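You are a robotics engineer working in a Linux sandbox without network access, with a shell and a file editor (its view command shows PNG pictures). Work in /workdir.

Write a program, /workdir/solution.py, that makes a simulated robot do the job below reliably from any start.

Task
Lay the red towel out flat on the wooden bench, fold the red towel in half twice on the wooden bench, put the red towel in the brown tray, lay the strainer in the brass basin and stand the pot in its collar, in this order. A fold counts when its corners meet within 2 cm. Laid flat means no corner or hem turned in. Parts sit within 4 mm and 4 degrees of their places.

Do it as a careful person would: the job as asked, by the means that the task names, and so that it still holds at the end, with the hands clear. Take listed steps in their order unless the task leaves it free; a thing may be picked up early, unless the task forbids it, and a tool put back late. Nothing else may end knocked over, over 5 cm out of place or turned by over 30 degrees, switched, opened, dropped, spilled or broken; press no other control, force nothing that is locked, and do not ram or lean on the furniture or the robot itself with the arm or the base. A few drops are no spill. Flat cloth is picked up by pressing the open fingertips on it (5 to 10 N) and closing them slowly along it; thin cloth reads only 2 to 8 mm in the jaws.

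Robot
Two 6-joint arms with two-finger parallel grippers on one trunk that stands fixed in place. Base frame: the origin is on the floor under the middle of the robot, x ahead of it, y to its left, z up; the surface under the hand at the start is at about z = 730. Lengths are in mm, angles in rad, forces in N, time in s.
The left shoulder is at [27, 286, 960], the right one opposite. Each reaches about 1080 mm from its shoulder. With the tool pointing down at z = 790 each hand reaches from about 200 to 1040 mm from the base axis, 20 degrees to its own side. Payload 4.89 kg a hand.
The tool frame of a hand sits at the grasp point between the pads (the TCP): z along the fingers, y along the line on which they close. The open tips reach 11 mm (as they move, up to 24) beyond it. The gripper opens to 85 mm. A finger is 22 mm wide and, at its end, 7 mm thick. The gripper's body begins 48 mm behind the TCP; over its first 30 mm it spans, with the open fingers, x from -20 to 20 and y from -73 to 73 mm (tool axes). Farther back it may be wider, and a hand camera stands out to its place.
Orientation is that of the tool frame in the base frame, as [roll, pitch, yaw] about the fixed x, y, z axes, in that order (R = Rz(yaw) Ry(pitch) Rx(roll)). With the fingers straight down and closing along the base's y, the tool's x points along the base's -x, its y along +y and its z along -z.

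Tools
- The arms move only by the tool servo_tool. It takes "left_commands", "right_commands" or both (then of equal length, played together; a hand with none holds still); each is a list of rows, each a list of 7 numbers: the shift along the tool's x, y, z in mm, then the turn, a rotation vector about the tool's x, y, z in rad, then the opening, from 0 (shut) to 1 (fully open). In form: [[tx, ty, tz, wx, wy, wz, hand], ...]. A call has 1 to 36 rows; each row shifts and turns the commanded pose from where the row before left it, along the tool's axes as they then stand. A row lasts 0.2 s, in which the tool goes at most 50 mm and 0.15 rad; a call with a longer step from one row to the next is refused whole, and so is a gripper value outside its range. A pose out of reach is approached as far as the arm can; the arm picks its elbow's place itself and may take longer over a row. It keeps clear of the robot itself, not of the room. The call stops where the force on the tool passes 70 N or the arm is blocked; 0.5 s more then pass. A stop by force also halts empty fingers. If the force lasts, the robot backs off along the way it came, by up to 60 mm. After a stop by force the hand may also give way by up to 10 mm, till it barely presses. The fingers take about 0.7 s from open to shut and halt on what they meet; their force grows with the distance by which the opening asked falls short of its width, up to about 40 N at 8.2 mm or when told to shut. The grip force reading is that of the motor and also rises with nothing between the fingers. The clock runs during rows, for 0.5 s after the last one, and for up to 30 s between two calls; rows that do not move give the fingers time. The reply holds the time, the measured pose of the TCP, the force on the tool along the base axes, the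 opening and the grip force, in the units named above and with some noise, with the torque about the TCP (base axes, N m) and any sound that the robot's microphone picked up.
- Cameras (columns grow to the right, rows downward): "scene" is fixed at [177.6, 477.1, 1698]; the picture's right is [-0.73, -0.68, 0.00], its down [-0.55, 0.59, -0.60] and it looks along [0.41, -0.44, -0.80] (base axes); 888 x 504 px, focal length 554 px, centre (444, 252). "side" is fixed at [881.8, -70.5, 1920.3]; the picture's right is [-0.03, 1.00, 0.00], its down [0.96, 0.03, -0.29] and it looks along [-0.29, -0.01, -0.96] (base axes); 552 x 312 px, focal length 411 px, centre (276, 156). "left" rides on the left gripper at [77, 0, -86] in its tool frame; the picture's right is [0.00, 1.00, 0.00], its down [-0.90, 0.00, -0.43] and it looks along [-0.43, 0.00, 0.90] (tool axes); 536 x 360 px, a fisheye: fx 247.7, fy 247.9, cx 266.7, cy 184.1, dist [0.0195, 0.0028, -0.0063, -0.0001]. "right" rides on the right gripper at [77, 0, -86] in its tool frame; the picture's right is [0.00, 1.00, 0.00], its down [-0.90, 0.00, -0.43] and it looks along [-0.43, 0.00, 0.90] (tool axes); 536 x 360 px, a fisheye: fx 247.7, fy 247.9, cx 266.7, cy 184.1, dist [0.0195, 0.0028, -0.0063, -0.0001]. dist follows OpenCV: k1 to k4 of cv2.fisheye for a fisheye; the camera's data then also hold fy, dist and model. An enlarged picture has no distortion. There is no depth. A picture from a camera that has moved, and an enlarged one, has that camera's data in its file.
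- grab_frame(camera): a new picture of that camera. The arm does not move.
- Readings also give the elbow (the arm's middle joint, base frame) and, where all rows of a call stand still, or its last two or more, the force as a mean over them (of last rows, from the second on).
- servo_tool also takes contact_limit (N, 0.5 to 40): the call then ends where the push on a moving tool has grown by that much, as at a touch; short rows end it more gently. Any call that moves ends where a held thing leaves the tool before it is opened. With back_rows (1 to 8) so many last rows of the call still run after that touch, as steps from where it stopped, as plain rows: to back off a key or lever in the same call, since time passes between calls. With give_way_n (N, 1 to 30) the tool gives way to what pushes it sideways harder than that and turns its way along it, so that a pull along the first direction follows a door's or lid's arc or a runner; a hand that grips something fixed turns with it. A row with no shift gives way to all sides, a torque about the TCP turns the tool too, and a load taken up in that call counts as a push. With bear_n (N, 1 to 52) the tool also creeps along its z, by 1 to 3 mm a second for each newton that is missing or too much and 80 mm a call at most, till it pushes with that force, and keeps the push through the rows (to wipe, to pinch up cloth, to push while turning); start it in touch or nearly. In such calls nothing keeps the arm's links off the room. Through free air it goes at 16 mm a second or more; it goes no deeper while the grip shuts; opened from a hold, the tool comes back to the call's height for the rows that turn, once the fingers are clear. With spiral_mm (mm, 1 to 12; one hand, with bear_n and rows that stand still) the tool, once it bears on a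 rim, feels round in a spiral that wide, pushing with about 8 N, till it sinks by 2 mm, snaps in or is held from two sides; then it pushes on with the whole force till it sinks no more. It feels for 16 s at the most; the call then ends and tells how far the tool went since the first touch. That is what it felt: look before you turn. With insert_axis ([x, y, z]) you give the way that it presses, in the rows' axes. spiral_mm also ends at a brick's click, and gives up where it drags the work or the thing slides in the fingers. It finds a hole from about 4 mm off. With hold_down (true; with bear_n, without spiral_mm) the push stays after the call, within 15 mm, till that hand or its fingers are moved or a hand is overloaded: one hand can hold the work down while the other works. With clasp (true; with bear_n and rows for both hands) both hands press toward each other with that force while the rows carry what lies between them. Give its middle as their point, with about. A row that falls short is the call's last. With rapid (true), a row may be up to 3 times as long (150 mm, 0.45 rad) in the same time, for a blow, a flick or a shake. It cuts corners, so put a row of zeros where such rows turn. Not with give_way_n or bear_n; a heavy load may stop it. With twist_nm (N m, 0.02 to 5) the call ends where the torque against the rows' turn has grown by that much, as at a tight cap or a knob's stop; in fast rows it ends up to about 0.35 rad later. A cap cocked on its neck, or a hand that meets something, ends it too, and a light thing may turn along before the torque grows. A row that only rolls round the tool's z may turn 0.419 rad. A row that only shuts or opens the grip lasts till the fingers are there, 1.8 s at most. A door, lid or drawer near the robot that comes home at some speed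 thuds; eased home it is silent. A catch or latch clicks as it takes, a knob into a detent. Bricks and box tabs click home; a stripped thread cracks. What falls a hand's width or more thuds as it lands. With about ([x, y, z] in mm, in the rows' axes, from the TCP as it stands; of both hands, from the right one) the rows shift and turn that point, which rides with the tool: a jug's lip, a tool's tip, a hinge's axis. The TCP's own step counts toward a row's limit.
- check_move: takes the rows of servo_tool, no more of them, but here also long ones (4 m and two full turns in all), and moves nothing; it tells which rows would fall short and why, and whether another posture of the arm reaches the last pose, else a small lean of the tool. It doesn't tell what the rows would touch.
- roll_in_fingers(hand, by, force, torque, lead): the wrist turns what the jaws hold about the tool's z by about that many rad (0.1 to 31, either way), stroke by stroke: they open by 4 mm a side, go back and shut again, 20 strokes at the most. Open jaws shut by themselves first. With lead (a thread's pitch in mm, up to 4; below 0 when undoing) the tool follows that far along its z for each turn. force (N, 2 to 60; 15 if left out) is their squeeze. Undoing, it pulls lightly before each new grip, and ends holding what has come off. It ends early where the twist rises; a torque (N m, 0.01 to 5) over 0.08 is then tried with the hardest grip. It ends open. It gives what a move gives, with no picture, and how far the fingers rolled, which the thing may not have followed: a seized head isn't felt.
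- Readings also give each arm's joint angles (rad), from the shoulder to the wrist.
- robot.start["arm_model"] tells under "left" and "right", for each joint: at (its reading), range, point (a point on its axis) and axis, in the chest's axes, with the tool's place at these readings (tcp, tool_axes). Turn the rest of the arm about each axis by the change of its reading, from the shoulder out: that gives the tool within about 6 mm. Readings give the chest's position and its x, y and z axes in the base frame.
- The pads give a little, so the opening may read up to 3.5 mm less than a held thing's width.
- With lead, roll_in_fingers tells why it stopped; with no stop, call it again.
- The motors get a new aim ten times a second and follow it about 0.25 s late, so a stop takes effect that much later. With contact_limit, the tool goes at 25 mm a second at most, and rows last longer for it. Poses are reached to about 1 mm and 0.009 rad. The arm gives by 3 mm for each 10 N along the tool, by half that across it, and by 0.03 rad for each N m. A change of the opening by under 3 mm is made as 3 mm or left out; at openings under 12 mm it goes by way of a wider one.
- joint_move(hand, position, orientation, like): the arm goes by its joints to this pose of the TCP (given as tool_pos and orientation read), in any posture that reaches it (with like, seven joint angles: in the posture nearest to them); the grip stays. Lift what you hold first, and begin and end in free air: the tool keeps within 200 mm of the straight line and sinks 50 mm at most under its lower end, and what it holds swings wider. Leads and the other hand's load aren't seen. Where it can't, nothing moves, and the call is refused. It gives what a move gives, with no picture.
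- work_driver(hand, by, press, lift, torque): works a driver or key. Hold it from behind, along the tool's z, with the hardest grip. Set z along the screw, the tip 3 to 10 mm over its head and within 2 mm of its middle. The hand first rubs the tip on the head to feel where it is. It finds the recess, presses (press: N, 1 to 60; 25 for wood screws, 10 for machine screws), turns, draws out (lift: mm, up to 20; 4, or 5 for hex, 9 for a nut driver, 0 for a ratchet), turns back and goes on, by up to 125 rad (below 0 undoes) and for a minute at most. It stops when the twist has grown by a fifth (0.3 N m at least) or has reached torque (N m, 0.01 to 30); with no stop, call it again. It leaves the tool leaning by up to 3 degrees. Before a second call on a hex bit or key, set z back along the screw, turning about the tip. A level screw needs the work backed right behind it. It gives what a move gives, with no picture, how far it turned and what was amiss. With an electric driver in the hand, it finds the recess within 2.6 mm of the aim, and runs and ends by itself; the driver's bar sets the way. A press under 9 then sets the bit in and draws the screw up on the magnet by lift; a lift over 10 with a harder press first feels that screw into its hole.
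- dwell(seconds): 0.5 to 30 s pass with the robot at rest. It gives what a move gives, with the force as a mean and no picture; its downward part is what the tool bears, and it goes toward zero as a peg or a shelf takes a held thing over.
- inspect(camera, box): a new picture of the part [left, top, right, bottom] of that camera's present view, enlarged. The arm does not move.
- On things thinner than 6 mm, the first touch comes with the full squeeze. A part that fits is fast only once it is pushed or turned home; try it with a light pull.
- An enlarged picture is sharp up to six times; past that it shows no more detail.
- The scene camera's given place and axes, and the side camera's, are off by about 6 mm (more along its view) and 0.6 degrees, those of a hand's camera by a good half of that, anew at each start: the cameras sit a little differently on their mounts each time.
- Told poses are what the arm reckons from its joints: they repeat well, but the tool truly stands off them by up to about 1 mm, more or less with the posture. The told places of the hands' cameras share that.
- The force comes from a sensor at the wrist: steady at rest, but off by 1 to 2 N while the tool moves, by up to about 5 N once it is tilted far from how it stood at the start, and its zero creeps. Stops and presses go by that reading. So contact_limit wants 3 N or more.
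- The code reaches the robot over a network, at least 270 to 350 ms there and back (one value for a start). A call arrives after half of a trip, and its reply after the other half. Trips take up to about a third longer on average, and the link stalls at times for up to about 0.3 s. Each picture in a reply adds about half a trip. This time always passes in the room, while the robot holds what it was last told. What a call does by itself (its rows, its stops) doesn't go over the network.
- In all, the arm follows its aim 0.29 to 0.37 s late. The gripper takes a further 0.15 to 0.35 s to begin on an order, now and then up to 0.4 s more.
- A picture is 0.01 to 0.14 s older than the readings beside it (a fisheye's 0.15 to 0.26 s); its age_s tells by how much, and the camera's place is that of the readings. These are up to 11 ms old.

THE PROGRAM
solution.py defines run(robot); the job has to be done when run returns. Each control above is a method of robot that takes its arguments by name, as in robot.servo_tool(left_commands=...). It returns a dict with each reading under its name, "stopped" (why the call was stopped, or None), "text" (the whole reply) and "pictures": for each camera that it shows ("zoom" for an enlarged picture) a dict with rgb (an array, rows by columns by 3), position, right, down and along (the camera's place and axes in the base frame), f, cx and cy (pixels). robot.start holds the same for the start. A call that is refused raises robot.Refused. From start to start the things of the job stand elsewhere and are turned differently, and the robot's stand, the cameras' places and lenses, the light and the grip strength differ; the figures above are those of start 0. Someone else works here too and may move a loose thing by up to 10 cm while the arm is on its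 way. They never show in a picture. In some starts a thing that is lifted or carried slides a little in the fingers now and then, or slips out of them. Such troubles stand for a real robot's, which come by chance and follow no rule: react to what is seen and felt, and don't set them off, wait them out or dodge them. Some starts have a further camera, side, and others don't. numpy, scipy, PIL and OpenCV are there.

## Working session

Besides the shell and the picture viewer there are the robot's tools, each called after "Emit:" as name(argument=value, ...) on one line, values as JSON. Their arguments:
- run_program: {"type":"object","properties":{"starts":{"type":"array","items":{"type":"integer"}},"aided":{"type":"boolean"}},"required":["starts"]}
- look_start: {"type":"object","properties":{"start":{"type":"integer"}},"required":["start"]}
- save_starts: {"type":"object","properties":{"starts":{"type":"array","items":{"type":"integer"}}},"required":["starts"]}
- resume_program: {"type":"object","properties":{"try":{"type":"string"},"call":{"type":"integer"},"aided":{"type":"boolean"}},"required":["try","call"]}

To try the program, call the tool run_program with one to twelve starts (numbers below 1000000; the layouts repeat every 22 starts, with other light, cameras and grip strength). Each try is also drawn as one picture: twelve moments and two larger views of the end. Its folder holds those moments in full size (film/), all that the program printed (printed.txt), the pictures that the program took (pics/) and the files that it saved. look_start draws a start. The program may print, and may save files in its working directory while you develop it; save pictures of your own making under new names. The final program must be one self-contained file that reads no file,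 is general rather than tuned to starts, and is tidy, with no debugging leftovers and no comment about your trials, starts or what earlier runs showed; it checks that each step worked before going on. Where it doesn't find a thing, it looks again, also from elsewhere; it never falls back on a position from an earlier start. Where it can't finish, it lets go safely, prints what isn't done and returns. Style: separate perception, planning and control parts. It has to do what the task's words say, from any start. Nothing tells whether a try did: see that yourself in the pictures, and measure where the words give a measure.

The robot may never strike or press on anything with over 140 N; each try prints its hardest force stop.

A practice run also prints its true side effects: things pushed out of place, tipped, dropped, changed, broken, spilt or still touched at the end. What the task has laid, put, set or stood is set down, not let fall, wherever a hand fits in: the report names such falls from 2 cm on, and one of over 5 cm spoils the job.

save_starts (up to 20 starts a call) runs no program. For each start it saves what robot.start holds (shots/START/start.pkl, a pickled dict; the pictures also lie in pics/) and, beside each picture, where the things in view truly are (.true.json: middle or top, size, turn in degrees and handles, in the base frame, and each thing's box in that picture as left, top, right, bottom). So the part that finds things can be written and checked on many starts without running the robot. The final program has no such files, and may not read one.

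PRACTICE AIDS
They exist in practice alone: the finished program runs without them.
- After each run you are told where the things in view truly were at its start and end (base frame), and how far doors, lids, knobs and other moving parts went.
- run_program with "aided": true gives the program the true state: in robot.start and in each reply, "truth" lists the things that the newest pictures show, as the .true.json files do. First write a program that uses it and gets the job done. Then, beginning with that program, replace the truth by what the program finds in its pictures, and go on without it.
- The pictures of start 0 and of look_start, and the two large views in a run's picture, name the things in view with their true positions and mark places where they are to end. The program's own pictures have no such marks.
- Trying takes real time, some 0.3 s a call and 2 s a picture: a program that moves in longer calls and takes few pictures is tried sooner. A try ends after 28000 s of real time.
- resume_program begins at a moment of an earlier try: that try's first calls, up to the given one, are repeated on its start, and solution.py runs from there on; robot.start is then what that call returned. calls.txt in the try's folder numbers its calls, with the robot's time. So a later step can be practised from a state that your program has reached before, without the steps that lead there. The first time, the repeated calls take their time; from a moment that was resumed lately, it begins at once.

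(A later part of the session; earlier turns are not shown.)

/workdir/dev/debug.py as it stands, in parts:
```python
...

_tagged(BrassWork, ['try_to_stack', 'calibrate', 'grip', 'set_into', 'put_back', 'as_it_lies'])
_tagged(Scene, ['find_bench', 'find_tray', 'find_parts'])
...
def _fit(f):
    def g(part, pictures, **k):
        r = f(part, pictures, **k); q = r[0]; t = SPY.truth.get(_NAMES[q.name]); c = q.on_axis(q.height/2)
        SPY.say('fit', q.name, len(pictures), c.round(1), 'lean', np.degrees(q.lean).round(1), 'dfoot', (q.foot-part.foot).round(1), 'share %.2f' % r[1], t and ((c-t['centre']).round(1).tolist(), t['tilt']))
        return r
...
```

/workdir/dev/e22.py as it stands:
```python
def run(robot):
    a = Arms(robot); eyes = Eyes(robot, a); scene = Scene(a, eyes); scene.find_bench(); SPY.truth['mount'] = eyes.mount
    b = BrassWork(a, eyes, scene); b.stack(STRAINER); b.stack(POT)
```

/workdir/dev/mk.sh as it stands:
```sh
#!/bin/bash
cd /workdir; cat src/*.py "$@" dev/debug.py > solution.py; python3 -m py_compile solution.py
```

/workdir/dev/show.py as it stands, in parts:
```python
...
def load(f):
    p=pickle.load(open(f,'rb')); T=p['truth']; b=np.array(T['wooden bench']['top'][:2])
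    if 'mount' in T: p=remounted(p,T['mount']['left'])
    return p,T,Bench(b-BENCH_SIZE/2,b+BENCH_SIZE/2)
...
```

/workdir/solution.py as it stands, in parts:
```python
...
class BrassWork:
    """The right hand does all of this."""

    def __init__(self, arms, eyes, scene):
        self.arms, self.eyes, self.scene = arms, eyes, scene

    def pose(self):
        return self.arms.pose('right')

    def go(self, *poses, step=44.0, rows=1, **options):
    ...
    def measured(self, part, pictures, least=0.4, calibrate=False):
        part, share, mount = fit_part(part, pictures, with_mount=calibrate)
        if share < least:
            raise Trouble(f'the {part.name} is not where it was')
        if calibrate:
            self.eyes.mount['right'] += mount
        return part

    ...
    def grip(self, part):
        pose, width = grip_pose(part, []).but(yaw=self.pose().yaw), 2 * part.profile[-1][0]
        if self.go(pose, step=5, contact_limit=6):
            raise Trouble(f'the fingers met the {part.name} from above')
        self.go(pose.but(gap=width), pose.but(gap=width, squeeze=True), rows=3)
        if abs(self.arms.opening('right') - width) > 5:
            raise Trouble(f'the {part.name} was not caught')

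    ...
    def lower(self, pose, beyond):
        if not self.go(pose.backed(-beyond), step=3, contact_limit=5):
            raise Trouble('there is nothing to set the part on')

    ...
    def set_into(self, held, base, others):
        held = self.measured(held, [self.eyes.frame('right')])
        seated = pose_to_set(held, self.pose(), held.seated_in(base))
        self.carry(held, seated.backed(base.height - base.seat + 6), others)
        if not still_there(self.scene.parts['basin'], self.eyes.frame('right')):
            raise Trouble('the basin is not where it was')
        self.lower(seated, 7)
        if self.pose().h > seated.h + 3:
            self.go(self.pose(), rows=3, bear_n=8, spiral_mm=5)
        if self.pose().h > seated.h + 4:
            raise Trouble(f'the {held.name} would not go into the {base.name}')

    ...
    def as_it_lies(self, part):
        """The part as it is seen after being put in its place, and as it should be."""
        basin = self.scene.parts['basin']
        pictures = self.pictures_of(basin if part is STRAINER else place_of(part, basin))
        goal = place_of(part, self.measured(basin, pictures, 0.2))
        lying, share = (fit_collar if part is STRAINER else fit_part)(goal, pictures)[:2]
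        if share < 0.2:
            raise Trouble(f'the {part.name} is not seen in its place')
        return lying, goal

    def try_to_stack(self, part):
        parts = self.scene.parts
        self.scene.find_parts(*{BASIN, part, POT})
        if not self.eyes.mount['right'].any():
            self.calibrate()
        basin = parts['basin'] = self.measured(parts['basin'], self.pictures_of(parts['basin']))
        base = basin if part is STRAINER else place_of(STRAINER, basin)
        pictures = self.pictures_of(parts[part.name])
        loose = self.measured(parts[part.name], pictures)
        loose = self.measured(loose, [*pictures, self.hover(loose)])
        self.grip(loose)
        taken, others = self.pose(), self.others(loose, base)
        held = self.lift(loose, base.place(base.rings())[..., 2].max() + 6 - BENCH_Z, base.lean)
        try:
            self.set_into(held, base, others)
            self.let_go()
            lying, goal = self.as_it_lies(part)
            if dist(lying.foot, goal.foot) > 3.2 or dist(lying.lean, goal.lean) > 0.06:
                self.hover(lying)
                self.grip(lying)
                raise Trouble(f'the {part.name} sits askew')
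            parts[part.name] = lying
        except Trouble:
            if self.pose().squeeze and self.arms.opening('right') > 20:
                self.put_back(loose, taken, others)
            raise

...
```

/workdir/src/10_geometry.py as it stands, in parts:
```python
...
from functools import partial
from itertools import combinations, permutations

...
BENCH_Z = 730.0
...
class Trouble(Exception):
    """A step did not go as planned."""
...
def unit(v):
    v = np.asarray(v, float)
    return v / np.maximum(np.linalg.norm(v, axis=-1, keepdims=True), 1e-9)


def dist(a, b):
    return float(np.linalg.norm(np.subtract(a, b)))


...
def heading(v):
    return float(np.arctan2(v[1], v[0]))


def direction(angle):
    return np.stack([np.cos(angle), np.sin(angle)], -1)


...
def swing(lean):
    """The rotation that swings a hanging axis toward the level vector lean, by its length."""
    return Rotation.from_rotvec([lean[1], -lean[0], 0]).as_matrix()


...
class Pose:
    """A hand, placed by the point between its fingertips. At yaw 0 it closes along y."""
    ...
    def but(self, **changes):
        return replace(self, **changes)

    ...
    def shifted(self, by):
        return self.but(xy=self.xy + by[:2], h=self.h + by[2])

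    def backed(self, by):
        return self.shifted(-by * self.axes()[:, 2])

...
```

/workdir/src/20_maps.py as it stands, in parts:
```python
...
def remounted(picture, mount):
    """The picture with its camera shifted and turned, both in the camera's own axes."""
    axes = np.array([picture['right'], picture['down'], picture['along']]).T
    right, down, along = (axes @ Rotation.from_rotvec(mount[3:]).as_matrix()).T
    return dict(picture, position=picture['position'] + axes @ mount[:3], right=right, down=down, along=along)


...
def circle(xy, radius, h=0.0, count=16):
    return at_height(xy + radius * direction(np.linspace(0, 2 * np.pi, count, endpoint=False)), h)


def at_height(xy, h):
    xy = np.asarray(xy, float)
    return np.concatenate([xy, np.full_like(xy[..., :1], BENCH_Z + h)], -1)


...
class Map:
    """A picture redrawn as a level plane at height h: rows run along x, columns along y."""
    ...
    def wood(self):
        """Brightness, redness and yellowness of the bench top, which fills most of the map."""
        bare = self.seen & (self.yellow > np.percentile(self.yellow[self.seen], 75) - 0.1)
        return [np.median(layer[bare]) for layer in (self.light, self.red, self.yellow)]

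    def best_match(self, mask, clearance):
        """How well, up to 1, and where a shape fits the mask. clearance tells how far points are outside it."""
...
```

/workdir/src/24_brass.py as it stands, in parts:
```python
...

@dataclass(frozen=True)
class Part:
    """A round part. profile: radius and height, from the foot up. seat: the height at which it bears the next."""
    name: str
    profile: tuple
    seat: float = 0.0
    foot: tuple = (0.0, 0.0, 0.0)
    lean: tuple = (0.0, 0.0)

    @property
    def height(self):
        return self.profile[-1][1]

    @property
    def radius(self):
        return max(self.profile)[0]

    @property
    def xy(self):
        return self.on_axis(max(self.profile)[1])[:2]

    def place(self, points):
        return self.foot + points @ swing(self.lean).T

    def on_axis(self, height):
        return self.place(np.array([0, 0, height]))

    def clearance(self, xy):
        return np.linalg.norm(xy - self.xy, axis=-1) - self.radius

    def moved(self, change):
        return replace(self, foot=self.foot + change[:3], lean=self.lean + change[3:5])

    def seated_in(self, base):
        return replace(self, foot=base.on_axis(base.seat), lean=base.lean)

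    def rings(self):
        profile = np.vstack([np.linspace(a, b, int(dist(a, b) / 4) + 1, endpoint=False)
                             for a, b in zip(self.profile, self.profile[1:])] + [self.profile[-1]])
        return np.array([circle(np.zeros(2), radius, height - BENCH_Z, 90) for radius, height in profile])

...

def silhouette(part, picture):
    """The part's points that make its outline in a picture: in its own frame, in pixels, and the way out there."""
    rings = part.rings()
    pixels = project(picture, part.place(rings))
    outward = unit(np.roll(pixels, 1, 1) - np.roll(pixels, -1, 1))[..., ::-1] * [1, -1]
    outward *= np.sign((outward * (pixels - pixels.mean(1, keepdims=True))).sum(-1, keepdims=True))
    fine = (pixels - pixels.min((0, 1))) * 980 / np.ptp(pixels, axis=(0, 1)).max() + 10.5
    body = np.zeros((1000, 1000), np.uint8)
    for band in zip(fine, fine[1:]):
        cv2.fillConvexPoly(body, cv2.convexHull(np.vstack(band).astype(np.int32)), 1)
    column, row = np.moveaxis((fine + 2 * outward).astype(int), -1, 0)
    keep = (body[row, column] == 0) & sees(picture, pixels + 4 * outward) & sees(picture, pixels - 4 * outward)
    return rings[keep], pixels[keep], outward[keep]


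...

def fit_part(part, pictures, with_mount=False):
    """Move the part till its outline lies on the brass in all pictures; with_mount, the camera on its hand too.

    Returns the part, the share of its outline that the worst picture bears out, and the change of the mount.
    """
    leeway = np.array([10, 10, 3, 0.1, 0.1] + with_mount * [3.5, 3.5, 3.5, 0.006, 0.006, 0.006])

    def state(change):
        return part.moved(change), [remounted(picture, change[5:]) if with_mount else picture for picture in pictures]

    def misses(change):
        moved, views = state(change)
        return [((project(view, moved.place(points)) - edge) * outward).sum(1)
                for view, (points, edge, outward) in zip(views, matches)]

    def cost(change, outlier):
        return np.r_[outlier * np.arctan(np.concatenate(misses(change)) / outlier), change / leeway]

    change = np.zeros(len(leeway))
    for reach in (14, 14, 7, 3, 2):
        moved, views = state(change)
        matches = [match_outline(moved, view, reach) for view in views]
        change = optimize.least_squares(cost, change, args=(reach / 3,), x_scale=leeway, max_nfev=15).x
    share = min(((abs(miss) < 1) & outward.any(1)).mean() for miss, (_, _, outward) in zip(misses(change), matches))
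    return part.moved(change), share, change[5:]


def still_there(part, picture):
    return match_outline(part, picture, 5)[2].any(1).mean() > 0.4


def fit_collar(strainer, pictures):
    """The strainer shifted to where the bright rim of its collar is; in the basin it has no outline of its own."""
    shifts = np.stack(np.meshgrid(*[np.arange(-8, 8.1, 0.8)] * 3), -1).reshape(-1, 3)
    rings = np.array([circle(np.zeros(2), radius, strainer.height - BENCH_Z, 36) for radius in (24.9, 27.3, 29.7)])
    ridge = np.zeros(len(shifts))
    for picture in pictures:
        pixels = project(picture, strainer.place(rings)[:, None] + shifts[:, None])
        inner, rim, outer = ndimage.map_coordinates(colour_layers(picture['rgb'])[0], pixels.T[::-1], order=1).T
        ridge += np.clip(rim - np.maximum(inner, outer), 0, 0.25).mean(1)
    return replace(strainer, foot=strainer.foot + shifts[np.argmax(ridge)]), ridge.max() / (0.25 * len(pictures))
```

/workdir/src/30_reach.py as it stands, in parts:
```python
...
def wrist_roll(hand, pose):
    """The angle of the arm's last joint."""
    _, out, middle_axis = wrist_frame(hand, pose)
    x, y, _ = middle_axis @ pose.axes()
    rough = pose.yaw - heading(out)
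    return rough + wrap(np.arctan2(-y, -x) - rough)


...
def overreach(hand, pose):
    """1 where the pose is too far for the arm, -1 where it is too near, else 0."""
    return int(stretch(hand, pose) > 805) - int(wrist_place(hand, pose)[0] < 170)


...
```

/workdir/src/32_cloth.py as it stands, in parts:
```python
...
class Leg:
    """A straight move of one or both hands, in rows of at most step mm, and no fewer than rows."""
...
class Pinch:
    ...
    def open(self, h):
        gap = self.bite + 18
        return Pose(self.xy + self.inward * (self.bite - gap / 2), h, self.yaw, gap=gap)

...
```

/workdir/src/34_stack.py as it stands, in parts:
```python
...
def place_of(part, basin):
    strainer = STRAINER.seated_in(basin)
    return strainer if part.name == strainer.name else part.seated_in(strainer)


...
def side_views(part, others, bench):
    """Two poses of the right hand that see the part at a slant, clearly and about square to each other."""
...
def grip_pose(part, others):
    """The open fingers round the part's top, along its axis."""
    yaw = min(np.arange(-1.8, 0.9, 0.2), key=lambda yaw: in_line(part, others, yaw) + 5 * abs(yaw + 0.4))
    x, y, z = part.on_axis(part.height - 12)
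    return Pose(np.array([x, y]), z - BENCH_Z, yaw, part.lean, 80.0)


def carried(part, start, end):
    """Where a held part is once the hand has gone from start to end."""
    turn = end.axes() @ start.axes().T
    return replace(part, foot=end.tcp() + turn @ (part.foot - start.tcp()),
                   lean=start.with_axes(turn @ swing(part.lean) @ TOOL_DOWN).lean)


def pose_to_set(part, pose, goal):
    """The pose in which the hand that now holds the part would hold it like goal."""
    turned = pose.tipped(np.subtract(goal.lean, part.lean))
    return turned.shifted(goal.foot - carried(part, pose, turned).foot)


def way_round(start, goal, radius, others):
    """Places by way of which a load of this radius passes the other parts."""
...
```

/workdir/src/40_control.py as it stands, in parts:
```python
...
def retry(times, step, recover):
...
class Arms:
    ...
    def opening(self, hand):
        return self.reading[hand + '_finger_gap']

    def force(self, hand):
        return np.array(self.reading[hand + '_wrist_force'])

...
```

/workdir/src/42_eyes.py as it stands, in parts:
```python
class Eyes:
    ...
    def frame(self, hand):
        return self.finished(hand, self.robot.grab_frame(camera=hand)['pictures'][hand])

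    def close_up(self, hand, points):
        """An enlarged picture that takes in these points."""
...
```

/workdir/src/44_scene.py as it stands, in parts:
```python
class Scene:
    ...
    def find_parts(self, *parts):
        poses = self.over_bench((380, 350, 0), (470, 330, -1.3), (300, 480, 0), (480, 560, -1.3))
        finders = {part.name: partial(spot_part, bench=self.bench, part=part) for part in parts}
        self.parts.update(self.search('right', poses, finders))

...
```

Emit:
resume_program(try="031_start54", call=69, aided=true)

```text
start 54: the program ran to its end; ended at 205 s after 34 calls; force stops 0; side effects: none; picture: runs/032_start54/film.png
truly, at the start (base frame, mm): red towel middle [560.0, 224.0, 750.0], its own corners [[678.0, 197.0, 731.0], [531.0, 227.0, 731.0], [512.0, 123.0, 731.0], [642.0, 304.0, 731.0]], 23% lying open; wooden bench top [678.0, -170.0, 730.0], turned 90.0 degrees; towel tray top [404.0, -455.0, 735.0], turned -88.0 degrees; brass basin middle [641.0, -263.0, 754.0], turned -62.0 degrees; brass strainer middle [698.0, -571.0, 744.0], turned 106.0 degrees; brass water pot middle [798.0, -407.0, 783.0], turned 74.0 degrees; reed mat middle [678.0, -435.0, 732.0], turned -90.0 degrees; brown tray middle [404.0, -455.0, 741.0], turned -88.0 degrees
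truly, at the end (base frame, mm): red towel middle [560.0, 224.0, 750.0], its own corners [[678.0, 197.0, 731.0], [531.0, 227.0, 731.0], [512.0, 123.0, 731.0], [642.0, 304.0, 731.0]], 23% lying open; wooden bench top [678.0, -170.0, 730.0], turned 90.0 degrees; towel tray top [404.0, -455.0, 735.0], turned -88.0 degrees; brass basin middle [633.0, -215.0, 750.0], turned -61.0 degrees; brass strainer middle [634.0, -215.0, 772.0], turned 101.0 degrees; brass water pot middle [817.0, -396.0, 781.0], turned 59.0 degrees; reed mat middle [678.0, -435.0, 732.0], turned -90.0 degrees; brown tray middle [404.0, -455.0, 741.0], turned -88.0 degrees
g26 [  0.    0.3 -42.1] 0 52.8 22.9
up [ -0.2   0.2 -57.8] 1 52.8 22.2
mv [ -0.6   0.9 -58. ] 1 52.8 22.7
wait [ -0.7   0.4 -57.9] 1 52.8 22.6
rel [ -0.9   1.3 -55.2] 0 80.0 0.1
g19 [ -0.3   0.7 -48.9] 0 52.5 22.7
up [  0.    0.7 -48.3] 0 52.5 22.5
stopped in row 5 (right hand): the held thing left the tool; the commanded pose is now the measured one
rel [ 13.4  -0.5 -75.5] 15 80.3 0.1
g12 [ -1.5  -1.6 -56. ] 6 53.1 22.2
up [ -1.2  -0.9 -55.8] 6 53.1 23.3
mv [ -1.2  -1.8 -55.3] 5 53.1 22.4
wait [ -1.1  -1.6 -55.5] 5 53.1 22.2
rel [  3.4  -2.  -54.4] 11 80.3 0.1
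```

```bash
cd /workdir && python3 - <<'EOF'
import pickle
s=pickle.load(open('shots/0/start.pkl','rb'))
m=s['arm_model']['right']
print(m if not isinstance(m,dict) else {k:(v if k!='joints' else [j['range'] for j in v]) for k,v in m.items()})
EOF
grep -h "left the tool" runs/02[34]*/log.txt runs/019*/log.txt | cut -c1-200; grep -l "left the tool" runs/*/log.txt runs/*/printed.txt; for f in $(grep -l "left the tool" runs/02*/log.txt); do echo $f; grep -E -B4 "left the tool" $f | grep -v '^pic' | cut -c1-170; done
```

```text
{'at': [-0.94475, -0.28676, 0.0, 2.13087, 1.84499, 1.56992, -0.94614], 'range': [[-2.96706, 2.96706], [-1.65806, 1.95477], [0.0, 0.0], [0.03491, 2.86234], [-1.15192, 4.76475], [-2.96706, 2.96706], [-3.05433, 3.05433]], 'point': [[60.0, -420.0, 0.0], [171.8, -339.1, 0.0], [171.8, -339.1, 0.0], [-4.8, -318.5, 407.6], [216.4, -624.3, 301.8], [319.3, -549.9, 301.8], [378.0, -631.0, 201.9]], 'axis': [[0.0, 0.0, 1.0], [0.8104, 0.5859, 0.0], [0.0, 0.0, 0.0], [0.8104, 0.5859, 0.0], [-0.8104, -0.5859, 0.0], [-0.5859, 0.8104, -0.0009], [0.0012, -0.0002, -1.0]], 'slides': [False, False, False, False, False, False, False], 'tcp': [378.2, -631.0, 59.9], 'tool_axes': [[-1.0, -0.0013, -0.0012], [-0.0013, 1.0, -0.0002], [0.0012, -0.0002, -1.0]]}
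  [181] t=101.1 l [431.5, 289.3, 31.3] F[1.9, 0.2, 1.1] g2.5 r [430.6, -130.0, 30.0] F[-0.7, 0.1, 1.1] g0.0 stopped in row 23 (right hand): the held thing left the tool; the commanded pose is now the 
!! spread stopped in row 23 (right hand): the held thing left the tool; the commanded pose is now the measured one
  [338] t=104.6 l [659.3, -25.6, 69.8] F[0.0, -0.2, -1.3] g0.0 stopped in row 2 (left hand): the held thing left the tool; the commanded pose is now the measured one
!! trail stopped in row 2 (left hand): the held thing left the tool; the commanded pose is now the measured one
  [385] t=123.0 l [611.1, -115.5, 358.7] F[2.0, 0.1, 0.7] g0.0 stopped in row 10 (left hand): the held thing left the tool; the commanded pose is now the measured one
!! trail stopped in row 10 (left hand): the held thing left the tool; the commanded pose is now the measured one
  [912] t=343.2 l [640.8, 240.5, 356.1] F[0.1, 0.6, -1.4] g1.9 r [639.8, -138.1, 358.5] F[1.3, 1.5, -2.1] g0.0 stops so far: 1, the hardest at 70 N | stopped in row 4 (right hand): the held thing left
!! spread stopped in row 4 (right hand): the held thing left the tool; the commanded pose is now the measured one
  [187] t=57.6 l [639.9, 292.9, 361.5] F[-0.1, 0.3, -0.2] g2.3 r [639.5, -197.9, 356.8] F[1.3, 1.2, 1.3] g0.0 stopped in row 18 (right hand): the held thing left the tool; the commanded pose is now th
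!! spread stopped in row 18 (right hand): the held thing left the tool; the commanded pose is now the measured one
  [359] t=166.3 l [631.1, 218.5, 328.1] F[0.6, 1.1, 0.6] g2.5 r [625.2, -210.7, 328.3] F[-1.1, 2.0, 0.7] g0.0 stopped in row 17 (right hand): the held thing left the tool; the commanded pose is now th
  [335] t=159.3 l [511.7, 268.4, 72.8] F[-1.0, 1.2, -0.3] g0.0 r [513.0, -270.4, 72.7] F[-0.1, 0.6, -1.0] g2.9 stopped in row 18 (left hand): the held thing left the tool; the commanded pose is now th
runs/019_start17/log.txt
runs/019_start3/log.txt
runs/023_start0/log.txt
runs/024_start0/log.txt
runs/024_start10/log.txt
runs/024_start5/log.txt
runs/031_start54/log.txt
runs/032_start54/log.txt
runs/005_start2/printed.txt
runs/005_start3/printed.txt
runs/019_start17/printed.txt
runs/019_start3/printed.txt
runs/032_start54/printed.txt
runs/023_start0/log.txt
  [131] t=84.5 l [418.1, 296.3, 22.8] F[-1.0, -1.2, 5.1] g50.4 r [657.7, -5.4, 22.9] F[0.3, -0.3, 2.7] g50.4 
  [144] t=88.4 l [439.3, 283.6, 29.4] F[-0.1, -0.4, -0.2] g2.5 r [633.1, 3.6, 30.1] F[-2.5, 0.9, -0.4] g2.0 
  [155] t=91.8 l [639.0, 255.0, 358.0] F[2.0, -0.4, 0.8] g2.5 r [639.8, -91.4, 357.6] F[0.2, -0.1, 0.3] g1.7 
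  [166] t=95.7 l [638.7, 302.1, 357.3] F[2.7, -3.2, 1.2] g2.5 r [639.7, -140.2, 356.3] F[-0.4, 1.9, 0.2] g1.7 stopped in row 15 (left hand): the force on the tool changed
  [181] t=101.1 l [431.5, 289.3, 31.3] F[1.9, 0.2, 1.1] g2.5 r [430.6, -130.0, 30.0] F[-0.7, 0.1, 1.1] g0.0 stopped in row 23 (right hand): the held thing left the tool; 
!! spread stopped in row 23 (right hand): the held thing left the tool; the commanded pose is now the measured one
runs/024_start0/log.txt
== trail
  [317] t=98.4 l [679.7, -41.6, 130.8] F[-0.1, -0.1, -0.5] g50.1 r [519.8, -390.2, 260.5] F[0.4, 0.0, 0.4] g85.1 
  [321] t=100.6 l [679.5, -41.4, 22.8] F[0.8, -1.0, 2.5] g50.1 
  [333] t=103.6 l [660.1, -25.3, 30.5] F[-0.3, 0.0, -0.5] g1.1 
  [338] t=104.6 l [659.3, -25.6, 69.8] F[0.0, -0.2, -1.3] g0.0 stopped in row 2 (left hand): the held thing left the tool; the commanded pose is now the measured one
!! trail stopped in row 2 (left hand): the held thing left the tool; the commanded pose is now the measured one
--
== trail
  [354] t=115.2 l [662.5, -39.4, 130.5] F[0.1, -1.0, 0.0] g50.4 r [520.0, -390.2, 260.5] F[0.2, 0.1, -0.3] g85.1 
  [358] t=117.3 l [663.0, -39.5, 22.5] F[0.1, -0.2, 2.0] g50.7 
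  [370] t=120.3 l [648.3, -19.5, 31.2] F[0.5, -0.4, -1.1] g8.7 
  [385] t=123.0 l [611.1, -115.5, 358.7] F[2.0, 0.1, 0.7] g0.0 stopped in row 10 (left hand): the held thing left the tool; the commanded pose is now the measured one
!! trail stopped in row 10 (left hand): the held thing left the tool; the commanded pose is now the measured one
runs/024_start10/log.txt
  [874] t=330.1 l [388.0, 157.0, 129.9] F[-0.3, -0.1, -0.3] g49.3 r [776.2, 160.1, 126.8] F[0.0, -0.7, 0.0] g49.3 stops so far: 1, the hardest at 70 N
  [877] t=332.3 l [388.5, 158.3, 21.8] F[-0.1, 0.7, 1.7] g49.3 r [777.3, 160.6, 23.3] F[0.7, 0.0, 4.0] g49.3 stops so far: 1, the hardest at 70 N
  [886] t=335.3 l [408.2, 144.4, 30.8] F[-0.2, 0.0, -0.4] g1.9 r [757.8, 145.9, 30.3] F[-0.2, -0.1, 0.1] g1.3 stops so far: 1, the hardest at 70 N
  [906] t=341.7 l [641.1, 228.2, 356.5] F[0.4, 1.3, -2.1] g1.9 r [639.7, -124.7, 358.8] F[1.8, 1.0, -2.6] g1.3 stops so far: 1, the hardest at 70 N
  [912] t=343.2 l [640.8, 240.5, 356.1] F[0.1, 0.6, -1.4] g1.9 r [639.8, -138.1, 358.5] F[1.3, 1.5, -2.1] g0.0 stops so far: 1, the hardest at 70 N | stopped in row 4 (ri
!! spread stopped in row 4 (right hand): the held thing left the tool; the commanded pose is now the measured one
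runs/024_start5/log.txt
  [120] t=43.2 l [492.5, 224.6, 130.7] F[0.1, 0.2, -0.1] g50.1 r [599.4, -152.4, 131.3] F[0.3, 0.3, 0.3] g50.1 
  [125] t=45.5 l [493.1, 224.3, 22.6] F[-0.2, -0.1, 4.8] g50.4 r [600.5, -153.2, 22.3] F[-0.5, -0.1, 3.7] g50.4 
  [140] t=48.5 l [514.4, 214.9, 30.6] F[-0.7, 0.5, -0.1] g2.3 r [606.1, -129.2, 30.4] F[0.2, -0.1, 0.2] g1.6 
  [166] t=53.2 l [641.7, 224.4, 360.5] F[-0.1, 0.3, -0.7] g2.3 r [641.7, -130.8, 357.4] F[1.4, 1.3, 0.3] g0.8 
  [187] t=57.6 l [639.9, 292.9, 361.5] F[-0.1, 0.3, -0.2] g2.3 r [639.5, -197.9, 356.8] F[1.3, 1.2, 1.3] g0.0 stopped in row 18 (right hand): the held thing left the tool
!! spread stopped in row 18 (right hand): the held thing left the tool; the commanded pose is now the measured one
```

```bash
cd /workdir && python3 - <<'EOF'
s=open('src/24_brass.py').read()
a=s.index('@dataclass(frozen=True)'); b=s.index('def silhouette')
s=s[:a]+'''@dataclass(frozen=True)
class Part:
    """A round part. profile: radius and height from the foot up; seat and grip: the heights at
    which it bears the next part and to which the fingertips go; upset: its tilt when it has fallen."""
    name: str
    profile: tuple
    seat: float = 0.0
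    grip: float = 0.0
    upset: float = 0.0
    foot: tuple = (0.0, 0.0, 0.0)
    lean: tuple = (0.0, 0.0)

    @property
    def height(self):
        return self.profile[-1][1]

    @property
    def radius(self):
        return max(self.profile)[0]

    @property
    def middle(self):
        return self.on_axis(max(self.profile)[1])

    @property
    def xy(self):
        return self.middle[:2]

    def place(self, points):
        return self.foot + points @ swing(self.lean).T

    def on_axis(self, height):
        return self.place(np.array([0, 0, height]))

    def clearance(self, xy):
        return np.linalg.norm(xy - self.xy, axis=-1) - self.radius

    def put(self, middle, lean):
        part = replace(self, lean=np.array(lean, float))
        return replace(part, foot=part.foot + (middle - part.middle))

    def seated_in(self, base):
        return replace(self, foot=base.on_axis(base.seat), lean=base.lean)

    def rings(self):
        profile = np.vstack([np.linspace(a, b, int(dist(a, b) / 4) + 1, endpoint=False)
                             for a, b in zip(self.profile, self.profile[1:])] + [self.profile[-1]])
        return np.array([circle(np.zeros(2), radius, height - BENCH_Z, 90) for radius, height in profile])

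    def surface(self):
        return self.place(np.vstack(self.rings()))


BASIN = Part('basin', ((56.8, 0), (61.5, 6.9), (68.1, 27.3), (69.2, 40)), seat=32)
STRAINER = Part('strainer', ((64, 0), (65.2, 2.8), (28.6, 2.8), (28.6, 18)), seat=3, grip=5, upset=0.35)
POT = Part('pot', ((23.2, 0), (25.2, 16.3), (35.6, 30.3), (39.9, 44.2), (36.5, 58.9), (21, 73.8), (20.7, 88.6),
                   (26.9, 96)), grip=71, upset=1.5)


def spot_part(picture, bench, part):
    """The part roughly where a picture from above shows it, or None."""
    h = max(part.profile)[1] + 4
    view = Map(picture, bench.low, bench.high, 2.0, h)
    brass = ndimage.binary_fill_holes((view.yellow > view.wood()[2] + 0.25) | (view.rgb[..., 1] > 228))
    score, xy = view.best_match(brass, part.put(np.zeros(3), (0, 0)).clearance)
    return part.put(at_height(xy, h), (0, 0)) if score > 0.55 else None


def upsets(part):
    """The ways in which a part that has fallen about there may lie."""
    h = 3 + part.radius * np.sin(part.upset)
    return [part.put(at_height(part.xy, h), part.upset * way) for way in direction(np.arange(0, 6.2, np.pi / 6))]


'''+s[b:]
s=s.replace("""        return part.moved(change), [remounted(picture, change[5:]) if with_mount else picture for picture in pictures]
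""","""        views = [remounted(picture, change[5:]) for picture in pictures] if with_mount else pictures
        return part.put(part.middle + change[:3], part.lean + change[3:5]), views
""").replace("return part.moved(change), share","return state(change)[0], share")
open('src/24_brass.py','w').write(s)

s=open('src/34_stack.py').read()
s=s.replace("part.on_axis(part.height - 12)","part.on_axis(part.grip)")
s+='''def righting(pot):
    """The grip across the lip of a pot that lies on its side, then the poses that turn it upright in the air."""
    x, y, z = pot.on_axis(pot.height)
    footward, tilt = unit(pot.lean), np.hypot(*pot.lean)
    plans = []
    for angle, flip, turn in product((0.9, 1.15), (-np.pi, 0, np.pi), np.arange(-3, 3.1, 0.5)):
        grip = Pose(np.array([x, y]), z - BENCH_Z, heading(footward) + flip, (tilt - angle) * footward, 80.0).backed(-17)
        poses = [pose_to_set(pot, grip, pot.put(at_height(pot.xy, 66), share * pot.lean)) for share in (1, 0.7, 0.35, 0)]
        last, spin = poses[-1], Rotation.from_euler('z', turn).as_matrix()
        plans.append([grip, *poses, last.but(yaw=last.yaw + turn, lean=spin[:2, :2] @ last.lean)])

    def cost(poses):
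        unfit = sum(abs(overreach('right', pose)) + (abs(wrist_roll('right', pose)) > 2.85) for pose in poses)
        return 10 * unfit + 0.2 * abs(poses[-1].yaw - poses[-2].yaw) + np.hypot(*poses[-1].lean)

    return min(plans, key=cost)


'''
open('src/34_stack.py','w').write(s)
EOF
echo
```

```text
(no output)
```

```bash
cd /workdir && sed -i 's/import combinations, permutations/import combinations, permutations, product/' src/10_geometry.py && cat > src/60_brass.py <<'EOF'
# ---------------------------------------------------------------------------
# The job: the brass parts
# ---------------------------------------------------------------------------

class BrassWork:
    """The right hand does all of this."""

    def __init__(self, arms, eyes, scene):
        self.arms, self.eyes, self.scene, self.parts = arms, eyes, scene, scene.parts

    def pose(self):
        return self.arms.pose('right')

    def go(self, *poses, step=44.0, rows=1, **options):
        return self.arms.go(*(Leg({'right': pose}, step, rows) for pose in poses), **options)

    def others(self, *parts):
        return [other for other in self.parts.values() if all(other.clearance(part.xy) > 0 for part in parts)]

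    def pictures_of(self, part):
        pictures, middle = [], part.on_axis(part.height / 2)
        for pose in side_views(part, self.others(part), self.scene.bench):
            self.go(pose)
            pictures.append(self.eyes.close_up('right', middle + 1.5 * (part.surface() - middle)))
        return pictures

    def measured(self, part, pictures, least=0.4, may_be_upset=False):
        best = fit_part(part, pictures)
        if best.share < least and may_be_upset:
            best = max((fit_part(guess, pictures) for guess in upsets(part)), key=lambda fit: fit.share)
        if best.share < least:
            raise Trouble(f'the {part.name} is not where it was')
        return best.part

    def hover(self, grip):
        """Bring the open hand near this grip and take a picture from there."""
        over = grip.backed(55)
        self.go(over.but(h=max(over.h, 145)), over)
        return self.eyes.frame('right')

    def calibrate(self):
        strainer = self.parts['strainer']
        pictures = [*self.pictures_of(strainer), self.hover(grip_pose(strainer, self.others(strainer)))]
        self.go(self.pose().but(h=145))
        fit = fit_part(strainer, pictures, with_mount=True)
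        if fit.share < 0.5 or np.linalg.norm(fit.mount[:3]) > 20:
            raise Trouble('the strainer is not where it was')
        self.parts['strainer'], self.eyes.mount['right'] = fit.part, fit.mount

    def grip(self, part, pose):
        width = 2 * part.profile[-1][0]
        if self.go(pose, step=5, contact_limit=6):
            raise Trouble(f'the fingers met the {part.name} from above')
        self.go(pose.but(gap=width), pose.but(gap=width, squeeze=True), rows=3)
        if abs(self.arms.opening('right') - width) > 5:
            raise Trouble(f'the {part.name} was not caught')

    def lift(self, part, z):
        """Raise the held part till its foot is at z, and level it. Returns where it then is."""
        start = self.pose()
        goal = replace(part, foot=np.array([*part.foot[:2], z]), lean=np.zeros(2))
        self.go(start.shifted([0, 0, (z - part.foot[2]) / 2]), pose_to_set(part, start, goal), step=20)
        return carried(part, start, self.pose())

    def carry(self, part, pose, others):
        start = self.pose()
        places = [*way_round(start.xy, pose.xy, part.radius, others), pose.xy]
        self.go(*(start.but(xy=xy) for xy in places), pose, step=25)

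    def lower(self, pose):
        if not self.go(pose, step=3, contact_limit=5):
            raise Trouble('there is nothing to set the part on')

    def let_go(self):
        pose = self.pose().but(gap=80.0, squeeze=False)
        self.go(pose.backed(5), rows=4)
        self.go(pose.backed(50), pose.backed(50).but(h=max(pose.h + 50, 145)))

    def stand_up(self, pot):
        grip, *turning = righting(pot)
        self.measured(pot, [self.hover(grip)])
        self.grip(pot, grip)
        self.go(*(pose.but(gap=self.pose().gap, squeeze=True) for pose in turning), step=20)
        self.lower(self.pose().shifted([0, 0, -35]))
        self.let_go()

    def set_into(self, part, base, others):
        clear = base.surface()[:, 2].max() + 4 + part.height - part.grip
        held = self.measured(self.lift(part, clear), [self.eyes.frame('right')])
        if held.foot[2] < clear - 5:
            held = self.lift(held, clear)
        seated = pose_to_set(held, self.pose(), part.seated_in(base))
        self.carry(part, seated.backed(base.height - base.seat + 6), others)
        if not still_there(self.parts['basin'], self.eyes.frame('right')):
            raise Trouble('the basin is not where it was')
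        self.lower(seated.backed(-7))
        if self.pose().h > seated.h + 3:
            self.go(self.pose(), rows=3, bear_n=8, spiral_mm=5)
        if self.pose().h > seated.h + 4:
            raise Trouble(f'the {part.name} would not go into the {base.name}')
        self.let_go()

    def check_seat(self, part):
        """Look at the part in its place. If it sits askew, grip it again."""
        basin = self.parts['basin']
        pictures = self.pictures_of(basin if part is STRAINER else place_of(part, basin))
        goal = place_of(part, self.measured(basin, pictures, 0.2))
        fit = (fit_collar if part is STRAINER else fit_part)(goal, pictures)
        if fit.share < 0.2:
            raise Trouble(f'the {part.name} is not seen in its place')
        self.parts[part.name] = fit.part
        if dist(fit.part.foot, goal.foot) > 3.2 or dist(fit.part.lean, goal.lean) > 0.06:
            grip = grip_pose(fit.part, [])
            self.hover(grip)
            self.grip(part, grip)
            raise Trouble(f'the {part.name} sits askew')

    def try_to_stack(self, part):
        self.scene.find_parts(*{BASIN, part, POT})
        if not self.eyes.mount['right'].any():
            self.calibrate()
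        basin = self.parts['basin'] = self.measured(self.parts['basin'], self.pictures_of(self.parts['basin']))
        base = basin if part is STRAINER else place_of(STRAINER, basin)
        pictures = self.pictures_of(self.parts[part.name])
        loose = self.measured(self.parts[part.name], pictures, may_be_upset=True)
        if np.hypot(*loose.lean) > 0.8:
            self.stand_up(loose)
            raise Trouble(f'the {part.name} had fallen over')
        grip, others = grip_pose(loose, self.others(loose)), self.others(loose, base)
        loose = self.measured(loose, [*pictures, self.hover(grip)])
        self.grip(loose, grip)
        taken = self.pose()
        try:
            self.set_into(loose, base, others)
            self.check_seat(part)
        except Trouble:
            if self.pose().squeeze and self.arms.holds('right', 20):
                self.go(self.pose().backed(25), step=10)
                self.carry(part, taken.backed(35), others)
                self.lower(taken.backed(-15))
            raise

    def stack(self, part):
        retry(7, partial(self.try_to_stack, part), self.let_go)


EOF
python3 - <<'EOF'
s=open('/workdir/src/24_brass.py').read()
s=s.replace('''def fit_part(part, pictures, with_mount=False):
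    """Move the part till its outline lies on the brass in all pictures; with_mount, the camera on its hand too.

    Returns the part, the share of its outline that the worst picture bears out, and the change of the mount.
    """''','''@dataclass
class Fit:
    """share: how much of the part's outline the pictures bear out."""
    part: Part
    share: float
    mount: np.ndarray = None


def fit_part(part, pictures, with_mount=False):
    """Move the part till its outline lies on the brass in all pictures; with_mount, the camera on its hand too."""''').replace("return state(change)[0], share, change[5:]","return Fit(state(change)[0], share, change[5:])")
s=s.replace("return replace(strainer, foot=strainer.foot + shifts[np.argmax(ridge)]), ridge.max() / (0.25 * len(pictures))","return Fit(replace(strainer, foot=strainer.foot + shifts[np.argmax(ridge)]), 4 * ridge.max() / len(pictures))")
open('/workdir/src/24_brass.py','w').write(s)
s=open('/workdir/src/40_control.py').read()
s=s.replace("""    def force(self, hand):""","""    def holds(self, hand, width):
        self.reading = self.robot.dwell(seconds=1.0)
        return self.opening(hand) > width

    def force(self, hand):""")
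open('/workdir/src/40_control.py','w').write(s)
s=open('/workdir/dev/debug.py').read()
s=s.replace("q = r[0]","q = r.part").replace("% r[1]","% r.share").replace("'put_back', 'as_it_lies'","'check_seat', 'stand_up'")
open('/workdir/dev/debug.py','w').write(s)
EOF
cat > dev/bl.sh <<'EOF'
#!/bin/bash
# brief brass log
for d in "$@"; do echo "--- $d"; grep -E '^fit (pot|strainer) 1|^!! try|stopped|== stand|Error|spiral' /workdir/runs/$d/log.txt | sed 's/stopped in row//; s/(right hand): the force on the tool changed by as much as was asked.*/touch/; s/; the commanded.*//' | cut -c1-${W:-170}; done
EOF
chmod +x dev/bl.sh; dev/mk.sh dev/e22.py
```

```text
(no output)
```

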